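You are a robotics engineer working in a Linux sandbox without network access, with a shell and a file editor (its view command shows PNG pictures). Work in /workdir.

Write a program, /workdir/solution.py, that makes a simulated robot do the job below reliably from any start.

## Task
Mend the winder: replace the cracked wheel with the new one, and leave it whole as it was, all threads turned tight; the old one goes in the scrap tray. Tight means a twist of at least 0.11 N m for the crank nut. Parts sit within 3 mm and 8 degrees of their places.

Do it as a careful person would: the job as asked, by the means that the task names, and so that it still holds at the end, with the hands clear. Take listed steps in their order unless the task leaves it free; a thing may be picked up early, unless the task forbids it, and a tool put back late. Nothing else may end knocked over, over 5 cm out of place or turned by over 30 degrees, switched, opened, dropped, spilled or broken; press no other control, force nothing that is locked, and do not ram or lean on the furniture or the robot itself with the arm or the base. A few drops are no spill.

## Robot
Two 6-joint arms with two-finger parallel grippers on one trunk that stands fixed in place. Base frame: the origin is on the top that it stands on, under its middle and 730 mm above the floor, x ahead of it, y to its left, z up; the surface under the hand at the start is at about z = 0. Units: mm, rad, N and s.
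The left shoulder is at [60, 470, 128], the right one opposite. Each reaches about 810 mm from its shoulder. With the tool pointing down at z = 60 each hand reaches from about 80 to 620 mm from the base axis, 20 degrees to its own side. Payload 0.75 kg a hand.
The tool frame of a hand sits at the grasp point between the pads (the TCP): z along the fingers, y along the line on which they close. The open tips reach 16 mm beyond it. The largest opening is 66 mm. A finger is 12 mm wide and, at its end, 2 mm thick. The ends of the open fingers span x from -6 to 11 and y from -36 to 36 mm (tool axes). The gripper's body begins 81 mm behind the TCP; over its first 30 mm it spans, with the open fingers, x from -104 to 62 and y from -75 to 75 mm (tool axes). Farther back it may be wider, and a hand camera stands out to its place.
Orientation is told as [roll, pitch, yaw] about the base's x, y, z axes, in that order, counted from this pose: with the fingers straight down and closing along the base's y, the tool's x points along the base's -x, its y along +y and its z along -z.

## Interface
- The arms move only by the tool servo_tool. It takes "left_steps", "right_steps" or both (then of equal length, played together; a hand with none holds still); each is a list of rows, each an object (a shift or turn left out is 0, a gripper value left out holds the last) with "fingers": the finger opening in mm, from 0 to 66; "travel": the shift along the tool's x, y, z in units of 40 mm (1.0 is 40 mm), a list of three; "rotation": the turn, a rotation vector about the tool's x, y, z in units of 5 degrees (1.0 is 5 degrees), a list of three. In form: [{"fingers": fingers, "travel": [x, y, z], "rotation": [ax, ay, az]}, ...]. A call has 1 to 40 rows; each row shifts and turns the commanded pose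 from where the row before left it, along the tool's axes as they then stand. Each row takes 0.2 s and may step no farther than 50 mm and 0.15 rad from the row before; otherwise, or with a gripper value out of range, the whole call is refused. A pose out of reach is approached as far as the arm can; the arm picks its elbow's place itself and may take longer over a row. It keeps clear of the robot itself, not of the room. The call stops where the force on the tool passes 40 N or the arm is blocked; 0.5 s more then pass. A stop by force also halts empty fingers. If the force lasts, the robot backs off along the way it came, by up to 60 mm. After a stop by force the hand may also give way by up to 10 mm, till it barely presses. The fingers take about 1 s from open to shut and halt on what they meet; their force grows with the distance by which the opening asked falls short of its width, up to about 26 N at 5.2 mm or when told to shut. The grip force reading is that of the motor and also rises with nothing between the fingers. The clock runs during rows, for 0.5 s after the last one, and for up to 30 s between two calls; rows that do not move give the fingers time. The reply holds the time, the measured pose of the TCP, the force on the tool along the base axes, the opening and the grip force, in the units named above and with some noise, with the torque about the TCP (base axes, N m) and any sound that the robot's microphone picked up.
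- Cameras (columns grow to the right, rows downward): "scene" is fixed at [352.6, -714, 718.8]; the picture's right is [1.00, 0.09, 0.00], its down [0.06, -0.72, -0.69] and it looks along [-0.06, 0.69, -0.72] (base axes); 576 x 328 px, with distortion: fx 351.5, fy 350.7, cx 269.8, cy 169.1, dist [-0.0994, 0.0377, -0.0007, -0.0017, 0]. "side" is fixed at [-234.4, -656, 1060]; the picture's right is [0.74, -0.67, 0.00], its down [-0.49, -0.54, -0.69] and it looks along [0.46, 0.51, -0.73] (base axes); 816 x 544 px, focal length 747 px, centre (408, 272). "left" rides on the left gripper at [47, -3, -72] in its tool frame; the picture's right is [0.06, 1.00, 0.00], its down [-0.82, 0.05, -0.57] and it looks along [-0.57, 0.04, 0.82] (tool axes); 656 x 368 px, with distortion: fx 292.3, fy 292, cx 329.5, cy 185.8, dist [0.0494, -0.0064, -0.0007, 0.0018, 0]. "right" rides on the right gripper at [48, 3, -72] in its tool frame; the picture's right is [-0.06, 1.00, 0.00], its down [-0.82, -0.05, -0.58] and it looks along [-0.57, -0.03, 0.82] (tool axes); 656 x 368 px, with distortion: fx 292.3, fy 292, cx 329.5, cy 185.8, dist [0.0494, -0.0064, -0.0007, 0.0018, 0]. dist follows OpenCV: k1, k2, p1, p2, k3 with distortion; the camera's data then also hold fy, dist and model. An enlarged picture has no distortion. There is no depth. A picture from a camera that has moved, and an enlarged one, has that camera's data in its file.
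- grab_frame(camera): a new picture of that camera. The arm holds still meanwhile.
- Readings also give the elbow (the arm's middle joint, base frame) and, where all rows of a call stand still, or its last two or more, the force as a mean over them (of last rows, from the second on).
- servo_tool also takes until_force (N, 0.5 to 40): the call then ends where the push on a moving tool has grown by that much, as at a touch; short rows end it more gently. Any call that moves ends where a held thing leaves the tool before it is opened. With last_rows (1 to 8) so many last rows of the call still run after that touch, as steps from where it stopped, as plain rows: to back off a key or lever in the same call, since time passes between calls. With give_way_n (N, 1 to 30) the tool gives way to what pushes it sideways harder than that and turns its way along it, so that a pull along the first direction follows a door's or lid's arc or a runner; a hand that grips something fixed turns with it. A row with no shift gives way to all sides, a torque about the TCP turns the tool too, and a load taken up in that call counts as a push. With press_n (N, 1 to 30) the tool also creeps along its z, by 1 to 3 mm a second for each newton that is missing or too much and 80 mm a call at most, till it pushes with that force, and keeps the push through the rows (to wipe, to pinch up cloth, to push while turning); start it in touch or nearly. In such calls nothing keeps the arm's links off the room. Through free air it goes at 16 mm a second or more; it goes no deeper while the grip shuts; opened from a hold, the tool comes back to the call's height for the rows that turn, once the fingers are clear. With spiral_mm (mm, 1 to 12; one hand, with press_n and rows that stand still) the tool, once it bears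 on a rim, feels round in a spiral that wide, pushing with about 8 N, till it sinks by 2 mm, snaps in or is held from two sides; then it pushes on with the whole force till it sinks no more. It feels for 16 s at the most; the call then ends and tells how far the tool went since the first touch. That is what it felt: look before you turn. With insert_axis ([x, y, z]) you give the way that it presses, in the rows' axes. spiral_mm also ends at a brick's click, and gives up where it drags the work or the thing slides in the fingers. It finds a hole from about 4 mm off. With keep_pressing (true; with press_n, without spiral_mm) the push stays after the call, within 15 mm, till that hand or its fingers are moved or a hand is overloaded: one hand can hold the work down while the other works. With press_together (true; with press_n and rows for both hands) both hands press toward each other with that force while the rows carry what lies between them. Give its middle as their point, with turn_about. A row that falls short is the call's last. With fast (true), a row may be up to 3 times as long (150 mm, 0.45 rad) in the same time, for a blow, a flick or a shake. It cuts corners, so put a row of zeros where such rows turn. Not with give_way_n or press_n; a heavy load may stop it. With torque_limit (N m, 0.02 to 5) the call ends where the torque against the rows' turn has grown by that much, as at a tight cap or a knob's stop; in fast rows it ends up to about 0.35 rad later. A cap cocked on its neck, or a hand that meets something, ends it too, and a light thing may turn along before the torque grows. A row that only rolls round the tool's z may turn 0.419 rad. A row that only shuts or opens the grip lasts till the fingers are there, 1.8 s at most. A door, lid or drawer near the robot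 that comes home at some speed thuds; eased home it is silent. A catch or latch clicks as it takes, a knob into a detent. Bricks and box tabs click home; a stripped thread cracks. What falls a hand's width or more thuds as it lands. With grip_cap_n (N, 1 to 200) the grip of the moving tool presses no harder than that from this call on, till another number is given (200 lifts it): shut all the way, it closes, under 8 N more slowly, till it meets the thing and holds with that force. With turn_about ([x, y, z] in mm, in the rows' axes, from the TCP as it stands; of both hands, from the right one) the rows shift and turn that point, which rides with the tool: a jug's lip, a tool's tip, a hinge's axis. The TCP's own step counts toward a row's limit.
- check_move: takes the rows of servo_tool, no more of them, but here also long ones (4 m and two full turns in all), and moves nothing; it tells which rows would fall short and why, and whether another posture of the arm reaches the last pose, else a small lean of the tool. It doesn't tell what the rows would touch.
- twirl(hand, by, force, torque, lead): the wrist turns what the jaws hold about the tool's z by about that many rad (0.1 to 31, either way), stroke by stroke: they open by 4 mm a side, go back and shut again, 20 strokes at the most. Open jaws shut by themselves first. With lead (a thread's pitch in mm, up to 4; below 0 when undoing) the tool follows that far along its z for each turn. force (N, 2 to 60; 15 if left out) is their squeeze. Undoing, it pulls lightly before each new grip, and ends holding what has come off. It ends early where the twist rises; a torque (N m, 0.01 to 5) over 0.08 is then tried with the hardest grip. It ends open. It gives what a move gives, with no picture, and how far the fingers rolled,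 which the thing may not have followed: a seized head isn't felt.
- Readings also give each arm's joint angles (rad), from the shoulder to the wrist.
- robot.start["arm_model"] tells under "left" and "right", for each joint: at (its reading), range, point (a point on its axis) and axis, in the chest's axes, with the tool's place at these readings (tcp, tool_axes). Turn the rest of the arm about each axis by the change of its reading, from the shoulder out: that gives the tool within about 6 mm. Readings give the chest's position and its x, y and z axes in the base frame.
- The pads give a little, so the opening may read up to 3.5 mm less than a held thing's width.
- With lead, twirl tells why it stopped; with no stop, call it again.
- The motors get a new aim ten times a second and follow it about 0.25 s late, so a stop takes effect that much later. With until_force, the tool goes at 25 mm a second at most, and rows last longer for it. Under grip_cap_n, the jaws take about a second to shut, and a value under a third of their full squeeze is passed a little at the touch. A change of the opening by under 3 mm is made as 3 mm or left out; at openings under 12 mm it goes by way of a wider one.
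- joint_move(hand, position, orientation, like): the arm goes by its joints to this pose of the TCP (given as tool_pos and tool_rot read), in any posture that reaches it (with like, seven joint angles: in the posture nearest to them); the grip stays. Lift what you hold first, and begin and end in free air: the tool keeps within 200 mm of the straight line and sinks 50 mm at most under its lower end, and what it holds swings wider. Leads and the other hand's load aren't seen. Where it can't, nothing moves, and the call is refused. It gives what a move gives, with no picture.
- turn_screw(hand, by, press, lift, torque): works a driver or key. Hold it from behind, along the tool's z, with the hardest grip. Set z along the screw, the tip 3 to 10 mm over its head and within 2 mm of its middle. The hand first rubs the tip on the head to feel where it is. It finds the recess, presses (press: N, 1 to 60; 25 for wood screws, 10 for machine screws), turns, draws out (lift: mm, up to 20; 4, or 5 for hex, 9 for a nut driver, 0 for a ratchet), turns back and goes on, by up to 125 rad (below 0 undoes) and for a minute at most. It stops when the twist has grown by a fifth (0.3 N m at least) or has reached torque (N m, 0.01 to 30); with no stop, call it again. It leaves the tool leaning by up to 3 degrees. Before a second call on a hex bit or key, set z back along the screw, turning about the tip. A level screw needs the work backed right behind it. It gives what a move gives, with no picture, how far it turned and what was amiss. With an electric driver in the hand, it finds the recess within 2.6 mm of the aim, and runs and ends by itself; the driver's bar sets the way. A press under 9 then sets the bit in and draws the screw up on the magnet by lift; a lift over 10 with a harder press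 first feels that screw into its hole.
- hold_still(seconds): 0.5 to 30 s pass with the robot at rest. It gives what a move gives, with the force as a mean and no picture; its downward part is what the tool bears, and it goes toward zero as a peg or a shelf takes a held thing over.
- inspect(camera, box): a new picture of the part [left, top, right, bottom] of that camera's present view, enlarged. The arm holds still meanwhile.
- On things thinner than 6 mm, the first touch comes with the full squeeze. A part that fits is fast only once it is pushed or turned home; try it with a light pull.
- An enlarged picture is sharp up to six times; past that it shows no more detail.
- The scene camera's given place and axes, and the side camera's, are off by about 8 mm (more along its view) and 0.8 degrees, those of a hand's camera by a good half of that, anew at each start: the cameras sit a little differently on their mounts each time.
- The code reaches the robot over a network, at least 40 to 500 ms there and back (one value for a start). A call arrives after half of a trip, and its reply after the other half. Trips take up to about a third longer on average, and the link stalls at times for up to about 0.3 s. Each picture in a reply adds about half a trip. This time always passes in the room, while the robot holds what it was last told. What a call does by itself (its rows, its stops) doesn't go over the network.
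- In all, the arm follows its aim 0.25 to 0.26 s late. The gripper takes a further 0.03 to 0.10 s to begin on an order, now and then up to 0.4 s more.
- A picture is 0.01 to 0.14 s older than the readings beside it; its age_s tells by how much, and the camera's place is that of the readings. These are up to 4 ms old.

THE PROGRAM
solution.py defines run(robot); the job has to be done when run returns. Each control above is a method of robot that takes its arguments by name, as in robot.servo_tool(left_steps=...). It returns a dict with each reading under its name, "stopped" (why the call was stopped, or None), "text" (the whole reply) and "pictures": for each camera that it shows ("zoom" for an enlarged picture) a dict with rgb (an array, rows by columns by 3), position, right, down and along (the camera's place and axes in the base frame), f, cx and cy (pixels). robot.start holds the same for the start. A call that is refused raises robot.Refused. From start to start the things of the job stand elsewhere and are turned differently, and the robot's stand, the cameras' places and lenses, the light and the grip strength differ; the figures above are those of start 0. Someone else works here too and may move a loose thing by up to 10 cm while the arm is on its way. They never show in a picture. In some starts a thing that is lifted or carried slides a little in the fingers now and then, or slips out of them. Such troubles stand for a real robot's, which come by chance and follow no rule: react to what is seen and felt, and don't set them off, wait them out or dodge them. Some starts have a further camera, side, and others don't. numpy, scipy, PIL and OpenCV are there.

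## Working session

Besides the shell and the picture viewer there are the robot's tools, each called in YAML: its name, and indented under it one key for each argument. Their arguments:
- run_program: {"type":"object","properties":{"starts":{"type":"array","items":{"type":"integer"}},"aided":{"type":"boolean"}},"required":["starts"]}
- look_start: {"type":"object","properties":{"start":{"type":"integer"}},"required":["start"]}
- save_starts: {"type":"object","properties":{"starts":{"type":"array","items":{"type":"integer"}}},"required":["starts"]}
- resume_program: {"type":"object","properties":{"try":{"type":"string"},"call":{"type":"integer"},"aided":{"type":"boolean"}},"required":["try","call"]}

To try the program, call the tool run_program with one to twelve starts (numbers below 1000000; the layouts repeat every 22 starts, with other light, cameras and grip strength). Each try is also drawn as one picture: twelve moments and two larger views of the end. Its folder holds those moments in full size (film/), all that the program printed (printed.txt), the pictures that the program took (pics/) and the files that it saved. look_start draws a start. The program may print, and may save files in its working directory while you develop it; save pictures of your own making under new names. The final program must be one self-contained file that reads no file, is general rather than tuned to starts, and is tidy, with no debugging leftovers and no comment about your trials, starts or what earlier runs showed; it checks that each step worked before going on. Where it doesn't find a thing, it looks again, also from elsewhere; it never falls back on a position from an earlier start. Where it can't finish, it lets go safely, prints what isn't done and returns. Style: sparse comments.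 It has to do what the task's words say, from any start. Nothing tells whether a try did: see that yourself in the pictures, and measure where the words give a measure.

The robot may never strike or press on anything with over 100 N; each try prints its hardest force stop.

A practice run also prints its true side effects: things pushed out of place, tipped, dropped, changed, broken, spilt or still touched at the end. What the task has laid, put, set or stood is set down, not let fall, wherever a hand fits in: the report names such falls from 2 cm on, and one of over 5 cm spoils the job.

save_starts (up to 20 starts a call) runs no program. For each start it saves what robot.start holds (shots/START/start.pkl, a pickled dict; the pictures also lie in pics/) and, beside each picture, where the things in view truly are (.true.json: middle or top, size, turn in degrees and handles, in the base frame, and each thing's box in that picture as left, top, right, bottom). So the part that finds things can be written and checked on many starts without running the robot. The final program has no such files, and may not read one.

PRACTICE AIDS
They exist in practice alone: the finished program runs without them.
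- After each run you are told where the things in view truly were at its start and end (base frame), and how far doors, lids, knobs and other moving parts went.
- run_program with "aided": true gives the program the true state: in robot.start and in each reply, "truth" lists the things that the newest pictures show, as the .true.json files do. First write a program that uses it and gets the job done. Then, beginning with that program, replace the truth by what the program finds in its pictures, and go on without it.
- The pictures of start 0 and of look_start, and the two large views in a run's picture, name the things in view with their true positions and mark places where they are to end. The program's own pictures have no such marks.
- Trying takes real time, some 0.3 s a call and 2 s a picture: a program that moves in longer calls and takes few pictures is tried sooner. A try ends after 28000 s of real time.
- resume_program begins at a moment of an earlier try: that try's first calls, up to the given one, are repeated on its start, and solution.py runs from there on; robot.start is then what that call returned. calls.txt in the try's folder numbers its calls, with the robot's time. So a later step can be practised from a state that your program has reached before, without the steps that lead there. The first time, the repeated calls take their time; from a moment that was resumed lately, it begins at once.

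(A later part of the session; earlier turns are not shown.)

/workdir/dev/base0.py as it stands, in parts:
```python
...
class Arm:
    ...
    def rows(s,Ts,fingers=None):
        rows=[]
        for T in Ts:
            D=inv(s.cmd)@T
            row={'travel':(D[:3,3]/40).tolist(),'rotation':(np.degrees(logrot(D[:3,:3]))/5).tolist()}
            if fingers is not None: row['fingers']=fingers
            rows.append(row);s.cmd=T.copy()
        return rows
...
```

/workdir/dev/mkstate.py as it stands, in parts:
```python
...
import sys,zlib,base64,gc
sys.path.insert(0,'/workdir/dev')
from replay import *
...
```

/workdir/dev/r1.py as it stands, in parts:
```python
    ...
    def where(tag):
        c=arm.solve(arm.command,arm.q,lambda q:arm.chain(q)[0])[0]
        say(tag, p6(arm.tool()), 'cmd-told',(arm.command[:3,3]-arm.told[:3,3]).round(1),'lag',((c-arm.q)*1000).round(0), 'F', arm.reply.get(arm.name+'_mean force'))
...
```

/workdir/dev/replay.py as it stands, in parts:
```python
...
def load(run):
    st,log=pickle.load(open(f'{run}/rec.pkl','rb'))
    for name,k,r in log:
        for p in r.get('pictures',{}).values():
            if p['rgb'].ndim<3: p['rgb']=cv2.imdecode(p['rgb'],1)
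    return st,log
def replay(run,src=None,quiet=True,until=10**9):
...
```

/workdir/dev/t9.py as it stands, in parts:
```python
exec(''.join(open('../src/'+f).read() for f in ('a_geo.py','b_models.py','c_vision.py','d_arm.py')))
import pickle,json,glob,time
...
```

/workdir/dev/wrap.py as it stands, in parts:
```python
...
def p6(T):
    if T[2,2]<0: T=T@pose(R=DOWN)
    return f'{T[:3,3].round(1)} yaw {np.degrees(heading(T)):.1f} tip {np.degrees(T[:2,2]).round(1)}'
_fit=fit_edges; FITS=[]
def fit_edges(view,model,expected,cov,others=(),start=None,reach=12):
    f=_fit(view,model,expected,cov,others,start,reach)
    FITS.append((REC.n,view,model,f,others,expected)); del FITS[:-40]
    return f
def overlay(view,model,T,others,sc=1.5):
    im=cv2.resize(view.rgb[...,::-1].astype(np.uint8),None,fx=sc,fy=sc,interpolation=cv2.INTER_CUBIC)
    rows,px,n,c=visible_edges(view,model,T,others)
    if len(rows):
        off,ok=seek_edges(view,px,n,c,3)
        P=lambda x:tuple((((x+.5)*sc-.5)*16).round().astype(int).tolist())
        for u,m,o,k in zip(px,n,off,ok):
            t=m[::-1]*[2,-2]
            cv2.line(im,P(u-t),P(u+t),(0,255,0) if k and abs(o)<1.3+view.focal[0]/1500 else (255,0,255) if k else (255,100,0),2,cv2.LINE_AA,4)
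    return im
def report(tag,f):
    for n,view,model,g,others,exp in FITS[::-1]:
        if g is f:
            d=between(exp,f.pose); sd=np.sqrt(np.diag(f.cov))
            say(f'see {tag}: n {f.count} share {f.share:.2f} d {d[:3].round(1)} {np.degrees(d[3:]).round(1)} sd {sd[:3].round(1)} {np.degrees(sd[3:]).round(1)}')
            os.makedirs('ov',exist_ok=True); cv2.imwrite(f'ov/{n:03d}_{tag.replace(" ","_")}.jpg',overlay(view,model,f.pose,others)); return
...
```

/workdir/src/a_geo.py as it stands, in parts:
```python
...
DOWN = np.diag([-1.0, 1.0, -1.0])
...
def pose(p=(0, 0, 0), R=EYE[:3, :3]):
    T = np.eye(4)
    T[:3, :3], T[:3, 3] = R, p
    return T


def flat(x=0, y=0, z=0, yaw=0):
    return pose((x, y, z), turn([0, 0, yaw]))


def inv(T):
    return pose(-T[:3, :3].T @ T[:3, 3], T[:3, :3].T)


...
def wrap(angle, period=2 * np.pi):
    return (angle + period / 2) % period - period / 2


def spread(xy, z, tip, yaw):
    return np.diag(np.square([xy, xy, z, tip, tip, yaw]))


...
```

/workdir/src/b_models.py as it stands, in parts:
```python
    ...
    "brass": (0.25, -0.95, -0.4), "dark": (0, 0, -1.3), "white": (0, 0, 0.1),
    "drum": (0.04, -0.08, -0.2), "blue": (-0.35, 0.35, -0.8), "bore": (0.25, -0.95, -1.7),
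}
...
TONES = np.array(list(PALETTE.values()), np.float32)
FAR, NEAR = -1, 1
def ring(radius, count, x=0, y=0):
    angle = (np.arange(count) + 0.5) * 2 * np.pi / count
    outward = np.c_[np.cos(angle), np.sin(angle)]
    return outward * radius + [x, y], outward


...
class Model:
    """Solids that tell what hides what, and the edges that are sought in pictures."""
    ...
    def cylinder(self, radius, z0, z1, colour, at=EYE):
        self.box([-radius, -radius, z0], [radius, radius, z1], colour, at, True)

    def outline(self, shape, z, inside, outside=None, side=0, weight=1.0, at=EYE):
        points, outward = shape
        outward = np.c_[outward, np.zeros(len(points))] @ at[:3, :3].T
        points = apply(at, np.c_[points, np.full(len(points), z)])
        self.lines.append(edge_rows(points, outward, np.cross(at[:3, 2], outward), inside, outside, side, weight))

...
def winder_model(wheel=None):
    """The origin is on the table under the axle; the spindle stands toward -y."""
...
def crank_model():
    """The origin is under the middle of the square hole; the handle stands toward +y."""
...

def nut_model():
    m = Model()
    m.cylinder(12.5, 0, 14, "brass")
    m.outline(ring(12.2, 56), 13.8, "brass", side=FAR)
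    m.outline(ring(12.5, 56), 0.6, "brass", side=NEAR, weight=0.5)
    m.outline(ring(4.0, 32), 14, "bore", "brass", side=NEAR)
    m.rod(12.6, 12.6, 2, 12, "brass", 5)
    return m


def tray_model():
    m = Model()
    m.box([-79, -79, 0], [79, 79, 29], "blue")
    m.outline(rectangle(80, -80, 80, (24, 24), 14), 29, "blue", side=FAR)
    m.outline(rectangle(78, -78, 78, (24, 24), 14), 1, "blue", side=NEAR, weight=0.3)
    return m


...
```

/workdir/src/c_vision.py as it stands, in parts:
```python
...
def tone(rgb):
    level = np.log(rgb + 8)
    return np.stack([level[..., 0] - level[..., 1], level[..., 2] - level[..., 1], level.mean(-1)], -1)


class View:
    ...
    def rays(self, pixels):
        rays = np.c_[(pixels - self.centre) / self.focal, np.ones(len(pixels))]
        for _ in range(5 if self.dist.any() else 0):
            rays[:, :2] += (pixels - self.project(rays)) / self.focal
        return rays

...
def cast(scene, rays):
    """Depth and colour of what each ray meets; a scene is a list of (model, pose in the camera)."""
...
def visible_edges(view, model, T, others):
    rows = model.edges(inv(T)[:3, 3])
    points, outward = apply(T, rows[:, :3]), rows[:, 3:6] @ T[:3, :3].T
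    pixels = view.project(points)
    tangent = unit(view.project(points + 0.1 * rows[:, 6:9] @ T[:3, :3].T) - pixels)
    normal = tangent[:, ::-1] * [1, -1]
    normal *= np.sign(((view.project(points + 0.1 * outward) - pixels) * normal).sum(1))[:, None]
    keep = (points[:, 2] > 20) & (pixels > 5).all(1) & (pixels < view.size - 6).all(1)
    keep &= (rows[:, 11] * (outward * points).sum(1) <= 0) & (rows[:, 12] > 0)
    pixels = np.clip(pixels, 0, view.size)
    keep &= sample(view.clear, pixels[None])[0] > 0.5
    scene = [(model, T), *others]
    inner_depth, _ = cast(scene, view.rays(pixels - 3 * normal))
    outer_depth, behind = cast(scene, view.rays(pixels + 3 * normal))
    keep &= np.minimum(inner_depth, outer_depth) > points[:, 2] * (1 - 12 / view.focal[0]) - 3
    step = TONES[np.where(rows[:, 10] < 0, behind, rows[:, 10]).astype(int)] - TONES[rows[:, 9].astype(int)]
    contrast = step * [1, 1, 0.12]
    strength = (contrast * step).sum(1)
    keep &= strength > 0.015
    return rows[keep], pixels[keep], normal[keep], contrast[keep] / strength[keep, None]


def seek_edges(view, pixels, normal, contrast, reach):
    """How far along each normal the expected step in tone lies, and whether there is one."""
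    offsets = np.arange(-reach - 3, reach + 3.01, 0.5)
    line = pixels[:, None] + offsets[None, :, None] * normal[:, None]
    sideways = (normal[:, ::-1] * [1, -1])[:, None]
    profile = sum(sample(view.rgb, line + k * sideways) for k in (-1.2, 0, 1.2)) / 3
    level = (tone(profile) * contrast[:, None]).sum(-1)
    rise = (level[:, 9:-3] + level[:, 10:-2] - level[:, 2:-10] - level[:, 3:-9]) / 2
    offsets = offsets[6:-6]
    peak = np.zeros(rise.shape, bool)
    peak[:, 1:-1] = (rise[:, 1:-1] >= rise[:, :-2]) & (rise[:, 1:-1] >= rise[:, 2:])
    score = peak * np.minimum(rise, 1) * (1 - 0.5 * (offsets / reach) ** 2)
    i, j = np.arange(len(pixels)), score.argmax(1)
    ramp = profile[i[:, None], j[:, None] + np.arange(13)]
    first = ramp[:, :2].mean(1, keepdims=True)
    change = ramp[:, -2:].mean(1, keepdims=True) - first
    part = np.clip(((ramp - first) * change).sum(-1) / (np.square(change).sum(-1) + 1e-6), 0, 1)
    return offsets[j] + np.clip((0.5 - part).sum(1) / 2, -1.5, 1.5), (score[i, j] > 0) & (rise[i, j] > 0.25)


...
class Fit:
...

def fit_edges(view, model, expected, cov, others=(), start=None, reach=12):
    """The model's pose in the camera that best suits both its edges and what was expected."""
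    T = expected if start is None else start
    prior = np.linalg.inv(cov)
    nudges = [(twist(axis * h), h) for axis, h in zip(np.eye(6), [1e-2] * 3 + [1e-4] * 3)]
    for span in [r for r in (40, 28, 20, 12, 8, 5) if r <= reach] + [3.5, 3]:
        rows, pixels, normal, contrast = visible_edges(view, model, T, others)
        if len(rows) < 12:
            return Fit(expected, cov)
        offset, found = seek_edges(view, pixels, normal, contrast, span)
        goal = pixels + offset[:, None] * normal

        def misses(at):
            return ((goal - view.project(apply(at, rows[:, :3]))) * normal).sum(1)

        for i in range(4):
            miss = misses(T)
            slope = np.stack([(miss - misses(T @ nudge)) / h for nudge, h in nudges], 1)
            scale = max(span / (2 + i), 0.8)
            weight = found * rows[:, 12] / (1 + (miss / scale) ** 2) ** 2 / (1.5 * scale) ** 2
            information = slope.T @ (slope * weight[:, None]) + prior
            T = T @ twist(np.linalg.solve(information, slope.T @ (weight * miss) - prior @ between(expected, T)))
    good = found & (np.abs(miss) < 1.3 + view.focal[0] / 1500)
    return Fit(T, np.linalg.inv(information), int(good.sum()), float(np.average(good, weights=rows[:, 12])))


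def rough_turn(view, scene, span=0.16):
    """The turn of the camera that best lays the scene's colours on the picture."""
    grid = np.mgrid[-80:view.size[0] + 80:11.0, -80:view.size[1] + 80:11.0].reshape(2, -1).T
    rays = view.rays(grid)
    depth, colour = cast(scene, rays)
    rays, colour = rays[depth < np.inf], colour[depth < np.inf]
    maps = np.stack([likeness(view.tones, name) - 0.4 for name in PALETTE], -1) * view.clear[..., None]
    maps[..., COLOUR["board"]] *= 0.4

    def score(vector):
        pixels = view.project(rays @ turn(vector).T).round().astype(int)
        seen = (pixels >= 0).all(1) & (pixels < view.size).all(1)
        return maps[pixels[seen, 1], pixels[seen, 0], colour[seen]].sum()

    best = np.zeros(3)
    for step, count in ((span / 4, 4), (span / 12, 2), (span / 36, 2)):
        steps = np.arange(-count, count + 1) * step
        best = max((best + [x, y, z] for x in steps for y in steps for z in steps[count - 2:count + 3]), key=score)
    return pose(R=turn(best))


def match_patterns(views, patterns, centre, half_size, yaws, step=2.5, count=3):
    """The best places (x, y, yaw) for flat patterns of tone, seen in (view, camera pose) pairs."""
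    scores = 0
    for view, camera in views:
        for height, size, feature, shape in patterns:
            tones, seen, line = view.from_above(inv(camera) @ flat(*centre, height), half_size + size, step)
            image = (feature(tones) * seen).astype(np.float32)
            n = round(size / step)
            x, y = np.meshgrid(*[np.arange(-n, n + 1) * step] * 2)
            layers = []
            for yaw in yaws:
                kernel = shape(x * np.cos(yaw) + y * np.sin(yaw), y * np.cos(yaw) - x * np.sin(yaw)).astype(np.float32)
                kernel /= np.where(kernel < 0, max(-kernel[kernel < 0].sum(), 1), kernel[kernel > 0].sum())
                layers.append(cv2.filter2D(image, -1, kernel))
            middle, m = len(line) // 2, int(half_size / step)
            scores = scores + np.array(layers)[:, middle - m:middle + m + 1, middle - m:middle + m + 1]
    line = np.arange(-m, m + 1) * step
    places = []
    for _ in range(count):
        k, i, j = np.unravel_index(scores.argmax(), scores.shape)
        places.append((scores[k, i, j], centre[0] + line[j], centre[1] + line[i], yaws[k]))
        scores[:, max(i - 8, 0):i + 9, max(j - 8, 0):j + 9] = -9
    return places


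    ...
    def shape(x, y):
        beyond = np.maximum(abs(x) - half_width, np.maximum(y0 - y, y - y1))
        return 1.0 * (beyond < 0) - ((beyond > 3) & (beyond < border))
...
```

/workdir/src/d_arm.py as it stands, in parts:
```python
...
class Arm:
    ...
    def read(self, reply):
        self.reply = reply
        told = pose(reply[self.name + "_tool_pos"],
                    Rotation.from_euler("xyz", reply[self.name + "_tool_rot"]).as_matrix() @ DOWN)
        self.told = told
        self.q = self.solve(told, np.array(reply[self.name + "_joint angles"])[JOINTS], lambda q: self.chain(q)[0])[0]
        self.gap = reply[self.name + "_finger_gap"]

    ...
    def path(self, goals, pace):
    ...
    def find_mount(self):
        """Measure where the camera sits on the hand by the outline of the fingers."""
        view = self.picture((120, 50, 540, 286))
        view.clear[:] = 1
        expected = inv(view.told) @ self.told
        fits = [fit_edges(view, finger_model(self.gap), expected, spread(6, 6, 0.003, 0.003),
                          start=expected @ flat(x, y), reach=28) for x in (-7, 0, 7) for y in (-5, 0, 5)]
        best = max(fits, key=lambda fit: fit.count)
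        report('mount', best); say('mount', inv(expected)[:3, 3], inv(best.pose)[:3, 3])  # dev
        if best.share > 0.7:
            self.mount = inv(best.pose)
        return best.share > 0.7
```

```bash
cd /workdir; cat runs/011_start4/printed.txt | cut -c1-220
```

```text
[108 177s] near [211.8 124.   25.9] yaw -89.6 tip [0.  0.3] cmd-told [ 1.6 -1.3 -1.3] lag [ -2.   3.   1.  -1. -12.  -5.] F None
[109 179s] down [211.8 124.   24. ] yaw -89.6 tip [0.  0.3] cmd-told [ 1.6 -1.3 -0.4] lag [ -2.   1.  -0.  -1. -10.  -5.] F [0.1, -0.43, 0.71]
[110 180s] down [211.8 124.   23.2] yaw -89.6 tip [0.  0.3] cmd-told [ 1.6 -1.3 -0.6] lag [ -2.   2.  -0.  -1. -10.  -5.] F [0.12, -0.15, 0.65]
[111 182s] down [211.9 124.   21.8] yaw -89.6 tip [0.  0.3] cmd-told [ 1.5 -1.3 -0.2] lag [-2.  1. -0. -1. -9. -5.] F [-0.1, -0.27, 0.53]
[112 183s] down [212.1 123.8  21.1] yaw -89.6 tip [0.  0.3] cmd-told [ 1.3 -1.1 -0.5] lag [ -2.   1.   1.  -1. -10.  -4.] F [0.07, 0.09, 3.79]
[113 185s] down [212.1 123.8  21.1] yaw -89.6 tip [0.  0.3] cmd-told [ 1.3 -1.1 -1.5] lag [ -2.   3.   2.  -1. -13.  -4.] F [-0.46, 0.33, 5.88]
[114 186s] down [212.2 123.7  21.1] yaw -89.6 tip [0.  0.3] cmd-told [ 1.2 -1.  -2.5] lag [ -2.   4.   4.  -1. -17.  -4.] F [-0.8, 1.11, 8.12]
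[115 188s] down [212.3 123.6  21.1] yaw -89.6 tip [0.  0.4] cmd-told [ 1.1 -0.9 -3.5] lag [ -1.   7.   5.  -2. -19.  -3.] F [-0.96, 1.97, 10.03]
[116 190s] down [212.4 123.3  21. ] yaw -89.6 tip [0.  0.5] cmd-told [ 1.  -0.6 -4.4] lag [ -1.   9.   5.  -3. -19.  -2.] F [-1.11, 1.76, 11.43]
[117 191s] down [212.5 123.1  21. ] yaw -89.6 tip [-0.1  0.5] cmd-told [ 0.9 -0.4 -5.4] lag [ -2.  10.   6.  -0. -22.  -4.] F [-1.87, 3.6, 15.3]
[118 192s] down [212.6 123.   21. ] yaw -89.6 tip [-0.1  0.6] cmd-told [ 0.8 -0.3 -6.4] lag [ -1.  13.   6.  -2. -22.  -3.] F [-1.72, 3.71, 16.13]
[119 194s] down [212.6 122.9  21. ] yaw -89.6 tip [-0.1  0.7] cmd-told [ 0.8 -0.2 -7.4] lag [ -1.  16.   6.  -3. -23.  -2.] F [-2.09, 4.38, 17.04]
[120 196s] down [212.9 122.6  20.8] yaw -89.6 tip [-0.2  0.8] cmd-told [ 0.6  0.1 -8.3] lag [ -1.  18.   7.  -1. -24.  -3.] F [-2.63, 4.79, 17.17]
[121 197s] x [212.9 122.6  20.8] yaw -89.6 tip [-0.2  0.8] cmd-told [ 1.6  0.1 -8.3] lag [ -4.  19.   5.  -1. -23.  -5.] F [-2.36, 4.48, 17.42]
[122 198s] x [212.9 122.5  20.8] yaw -89.6 tip [-0.2  0.8] cmd-told [ 2.6  0.2 -8.3] lag [ -6.  20.   4.  -1. -23.  -8.] F [-3.1, 4.87, 17.51]
[123 200s] x [213.  122.3  19.8] yaw -89.7 tip [-0.1  0.8] cmd-told [ 3.5  0.4 -7.3] lag [ -8.  18.   3.  -3. -21.  -7.] F [-3.49, 5.74, 17.3]
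[124 202s] x [213.1 122.1  19.7] yaw -89.7 tip [-0.1  0.8] cmd-told [ 4.4  0.6 -7.2] lag [-10.  18.   2.  -3. -20.  -9.] F [-3.96, 6.14, 16.85]
[125 203s] x [212.8 121.9  19.1] yaw -89.8 tip [0.  0.7] cmd-told [ 5.6  0.8 -6.5] lag [-12.  16.   1.  -4. -20. -10.] F [-4.39, 6.29, 17.16]
[126 205s] x [213.  121.7  19.1] yaw -89.9 tip [0.1 0.7] cmd-told [ 6.4  1.  -6.5] lag [-14.  17.   1.  -6. -20.  -8.] F [-4.92, 6.25, 16.25]
[127 206s] y [213.1 121.6  19.1] yaw -89.9 tip [0.1 0.7] cmd-told [ 6.3  2.1 -6.5] lag [-15.  14.   5.  -6. -22.  -9.] F [-4.21, 3.7, 14.34]
[128 208s] y [213.1 121.5  19.1] yaw -89.9 tip [0.2 0.9] cmd-told [ 6.3  3.2 -6.5] lag [-15.  12.   8.  -8. -22.  -7.] F [-3.73, 2.53, 15.58]
[129 209s] y [213.2 121.5  19.1] yaw -90.0 tip [0.1 0.9] cmd-told [ 6.2  4.2 -6.5] lag [-17.  10.  11.  -6. -21.  -9.] F [-3.23, 1.22, 15.64]
[130 211s] y [213.3 121.5  19. ] yaw -90.0 tip [-0.1  1.2] cmd-told [ 6.2  5.2 -6.5] lag [-18.  11.  10.  -7. -15. -10.] F [-2.97, -0.08, 15.66]
[131 212s] y [213.3 121.5  19. ] yaw -90.0 tip [-0.1  1.3] cmd-told [ 6.2  6.2 -6.5] lag [-18.   9.  12.  -8. -14. -10.] F [-2.69, -1.3, 13.45]
[132 214s] y [213.4 121.6  19. ] yaw -90.1 tip [-0.2  1.6] cmd-told [ 6.1  7.1 -6.5] lag [-19.   9.  12.  -8.  -9.  -9.] F [-2.09, -2.25, 13.76]
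[133 215s] up [214. 122.  19.] yaw -90.1 tip [-0.   1.4] cmd-told [ 5.5  6.6 -3.5] lag [-17.   2.  11.  -9.  -4.  -5.] F [-1.61, -3.08, 8.06]
[134 217s] up [215.  125.   19.2] yaw -89.8 tip [0.1 0.8] cmd-told [ 4.4  3.6 -0.6] lag [-12.  -3.   8.  -6.  -6.  -7.] F [-0.65, -1.85, 4.71]
[135 218s] up [215.2 127.4  19.2] yaw -89.7 tip [0.3 0.2] cmd-told [4.1 1.2 2.4] lag [ -9. -10.   5.  -5.  -8.  -7.] F [-0.24, -1.74, 2.78]
[136 220s] up [215.5 129.6  19.3] yaw -89.6 tip [ 0.5 -0.3] cmd-told [ 3.8 -1.1  5.4] lag [ -7. -15.   2.  -3.  -9.  -8.] F [-0.13, -1.48, 0.23]
[137 221s] up [215.6 131.6  19.6] yaw -89.6 tip [ 0.7 -0.8] cmd-told [ 3.6 -3.1  8.2] lag [ -4. -21.  -0.  -3. -10.  -6.] F [0.55, -1.46, -1.69]
[138 223s] up [215.1 133.1  21.3] yaw -89.5 tip [ 0.8 -1. ] cmd-told [ 4.1 -4.6  9.5] lag [ -4. -21.  -6.  -2.  -8.  -8.] F [0.09, -0.91, -2.38]
[139 224s] up [214.8 133.9  23.6] yaw -89.6 tip [ 0.9 -1.2] cmd-told [ 4.4 -5.4 10.3] lag [ -4. -23.  -6.  -2. -10.  -7.] F [-0.27, -0.23, -2.28]
[140 226s] up [214.5 134.4  25.8] yaw -89.5 tip [ 0.9 -1.2] cmd-told [ 4.6 -5.9 11.1] lag [ -4. -23. -10.  -2.  -7.  -8.] F [-0.38, -0.01, -2.46]
[141 227s] up [214.7 134.3  28.6] yaw -89.5 tip [ 0.9 -1.2] cmd-told [ 4.4 -5.8 11.3] lag [ -3. -23. -10.  -2.  -6.  -8.] F [-0.18, 0.08, -2.23]
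[142 229s] up [214.6 134.4  31.2] yaw -89.5 tip [ 0.9 -1.2] cmd-told [ 4.5 -5.9 11.7] lag [ -3. -23. -11.  -2.  -5.  -8.] F [-0.27, -0.23, -2.52]
[143 237s] until [218.1 128.   20.8] yaw -89.6 tip [0.2 0.3] cmd-told [ 1.2  0.5 -0.4] lag [ -2.  -5.   9.  -4. -15.  -4.] F [0.26, -0.22, 0.69]
[145 240s] near [218.3 126.8  27.2] yaw -89.4 tip [0.2 0.5] cmd-told [ 3.5 -7.6 14.8] lag [  0. -27. -17.   0.   2.  -6.] F None
[146 244s] press3 [222.2 119.2  19.4] yaw -89.4 tip [-0.6  2.1] cmd-told [-0.1  0.1 22.4] lag [  0. -48. -17.   1.  55.  -6.] F [-0.22, 0.34, 2.0]
[147 246s] after [222.  119.5  19.3] yaw -89.5 tip [-0.4  2. ] cmd-told [-0.  -0.2 22.5] lag [  1. -49. -16.  -1.  53.  -3.] F [0.63, -1.11, 1.98]
[147 246s] cpu 0
```

```bash
cd /workdir; python3 - <<'EOF'
s=open('/workdir/src/c_vision.py').read()
old=s[s.index("    scene = [(model, T), *others]"):s.index("def seek_edges")]
s=s.replace(old,'''    scene = [(model, T), *others]
    probe = max(3, 1.0 * view.focal[0] / np.median(points[:, 2]))
    inner_depth, _ = cast(scene, view.rays(pixels - probe * normal))
    outer_depth, behind = cast(scene, view.rays(pixels + probe * normal))
    keep &= np.minimum(inner_depth, outer_depth) > points[:, 2] * (1 - 4 * probe / view.focal[0]) - 3
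    step = TONES[np.where(rows[:, 10] < 0, behind, rows[:, 10]).astype(int)] - TONES[rows[:, 9].astype(int)]
    contrast = step * [1, 1, 0.12]
    strength = (contrast * step).sum(1)
    shiny = rows[:, 9] == rows[:, 10]
    keep &= shiny | (strength > 0.015)
    return rows[keep], pixels[keep], normal[keep], contrast[keep] / (strength[keep, None] + 1e-9)


''')
old=s[s.index('    level = (tone(profile)'):s.index("    offsets = offsets[6:-6]")]
s=s.replace(old,'''    tones = tone(profile)
    step = (tones[:, 9:-3] + tones[:, 10:-2] - tones[:, 2:-10] - tones[:, 3:-9]) / 2
    rise = np.where(contrast.any(1, keepdims=True), (step * contrast[:, None]).sum(-1),
                    np.linalg.norm(step * [2.5, 2.5, 2], axis=-1))
''')
s=s.replace('''    """How far along each normal the expected step in tone lies, and whether there is one."""''','''    """How far along each normal the expected step in tone (any step, if none is given) lies."""''')
s=s.replace('''start=None, reach=12):
    """The model's pose in the camera that best suits both its edges and what was expected."""
    T = expected if start is None else start
''','''start=None, reach=5):
    """The model's pose in the camera that best suits both its edges and what was expected."""
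    T = expected if start is None else start
    reach = max(reach * view.focal[0] / np.linalg.norm(T[:3, 3]), 8)
''')
i=s.index("def rough_turn"); j=s.index("def match_patterns")
s=s[:i]+s[j:]
open('/workdir/src/c_vision.py','w').write(s)

s=open('/workdir/src/b_models.py').read()
i=s.index("def nut_model"); j=s.index("def tray_model")
s=s[:i]+'''def nut_model():
    m = Model()
    m.cylinder(12.3, 0, 14, "brass")
    m.outline(ring(12.05, 64), 14, "brass", "brass")
    m.outline(ring(4.0, 32), 14, "brass", "brass")
    m.outline(ring(12.5, 40), 0.6, "brass", side=NEAR, weight=0.3)
    return m


'''+s[j:]
s=s.replace(''' "bore": (0.25, -0.95, -1.7),''','')
open('/workdir/src/b_models.py','w').write(s)
s=open('/workdir/src/d_arm.py').read()
s=s.replace("start=expected @ flat(x, y), reach=28)","start=expected @ flat(x, y), reach=6)")
open('/workdir/src/d_arm.py','w').write(s)
s=open('/workdir/dev/wrap.py').read()
s=s.replace("start=None,reach=12","start=None,reach=5")
open('/workdir/dev/wrap.py','w').write(s)
EOF
cat > dev/cur.py <<'EOF'
"""current vision code as globals, with overlay()"""
import sys; sys.path.insert(0,'/workdir/dev')
from replay import *
exec(''.join(open('/workdir/src/'+f).read() for f in ('a_geo.py','b_models.py','c_vision.py')))
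w=open('/workdir/dev/wrap.py').read(); exec(w[w.index('def overlay'):w.index('def report')]); exec(w[w.index('def p6'):w.index('_fit=')])
np.set_printoptions(precision=2,suppress=True,linewidth=200)
def sheet(ims,cols=3,w=500,out='/workdir/pics/a.png'):
    ims=[cv2.resize(i,(w,int(i.shape[0]*w/i.shape[1])),interpolation=cv2.INTER_AREA) for i in ims]
    h=max(i.shape[0] for i in ims); ims=[np.pad(i,((0,h-i.shape[0]),(0,0),(0,0))) for i in ims]
    while len(ims)%cols: ims.append(ims[0]*0)
    cv2.imwrite(out,np.vstack([np.hstack(ims[i:i+cols]) for i in range(0,len(ims),cols)]))
def shots_of(run):
    f=f'/tmp/shots_{os.path.basename(run)}.pkl'
    if not os.path.exists(f):
        g,S=replay(run)
        pickle.dump({n:dict(s,view=s['view'].__dict__) for n,s in S.items()},open(f,'wb'))
    S=pickle.load(open(f,'rb'))
    for s in S.values():
        v=View.__new__(View); v.__dict__=s['view']; s['view']=v
    return S
EOF
cat > dev/t10.py <<'EOF'
from cur import *
ims=[]
for run,ns in (('007_start4',{14:69,25:69,29:70,35:74}),('009_start4',{46:74,87:75,91:80,93:87}),('010_start4',{108:None})):
    S=shots_of('../runs/'+run)
    for n,z in ns.items():
        s=S[n]; W=s['poses']['winder']; C=inv(s['cam'])
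        T=W@flat(z=z) if z else s['tool']@flat(z=20.5)@pose(R=DOWN)
        others=[(winder_model('yellow'),C@W),(crank_model(),C@W@flat(z=58.5))]
        fits=[fit_edges(s['view'],nut_model(),C@T,spread(2,2,.03,.01),others,C@T@flat(x,y),reach=2.5) for x,y in ((0,0),(2,0),(-2,0),(0,2),(0,-2))]
        f=max(fits,key=lambda f:f.count)
        print(n,[g.count for g in fits],round(f.share,2),p6(inv(W)@s['cam']@f.pose),'| hand',(inv(s['tool'])@s['cam']@f.pose)[:3,3],np.sqrt(np.diag(f.cov))[:3])
        ims.append(overlay(s['view'],nut_model(),f.pose,others))
sheet(ims)
EOF
cd dev; python3 t10.py
```

```text
14 [80, 25, 61, 36, 80] 0.8 [-0.2  0.3 69.2] yaw 0.0 tip [ 0.4 -0.4] | hand [ 2.42 -1.81 66.48] [0.22 0.37 0.5 ]
25 [86, 73, 85, 86, 86] 0.85 [-0.2  0.5 68.8] yaw 0.0 tip [-0.3 -0.6] | hand [ 0.86 -0.85 20.85] [0.11 0.26 0.27]
29 [96, 96, 64, 96, 96] 0.94 [-0.1  0.1 69.8] yaw -0.0 tip [0.4 0.1] | hand [ 1.49  0.63 22.2 ] [0.21 0.15 0.24]
35 [99, 99, 41, 99, 99] 0.96 [-0.   0.  73.8] yaw 0.0 tip [0.3 0. ] | hand [ 0.87  0.3  22.35] [0.22 0.15 0.24]
46 [94, 39, 94, 37, 31] 0.93 [ 0.   0.1 73.9] yaw 0.0 tip [-0.8 -0.1] | hand [ 0.09 -0.1  20.69] [0.2  0.2  0.26]
87 [93, 76, 93, 57, 80] 0.92 [ 0.  -0.  74.7] yaw 0.0 tip [-0.5 -0.1] | hand [-0.7  -0.61 20.44] [0.2  0.2  0.26]
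91 [72, 25, 76, 27, 72] 0.92 [-0.8 -0.3 80. ] yaw -0.0 tip [ 0.3 -0.7] | hand [-0.4   0.14 20.  ] [0.31 0.35 0.48]
93 [77, 77, 29, 28, 77] 0.95 [-0.7 -0.3 87.6] yaw -0.0 tip [ 0.6 -0.5] | hand [-0.49 -0.01 20.11] [0.33 0.31 0.45]
108 [70, 70, 11, 69, 70] 0.85 [-134.3  -14.8   32.4] yaw -93.7 tip [-0.1 -0.5] | hand [-1.72  0.16 21.42] [0.37 0.09 0.38]
```

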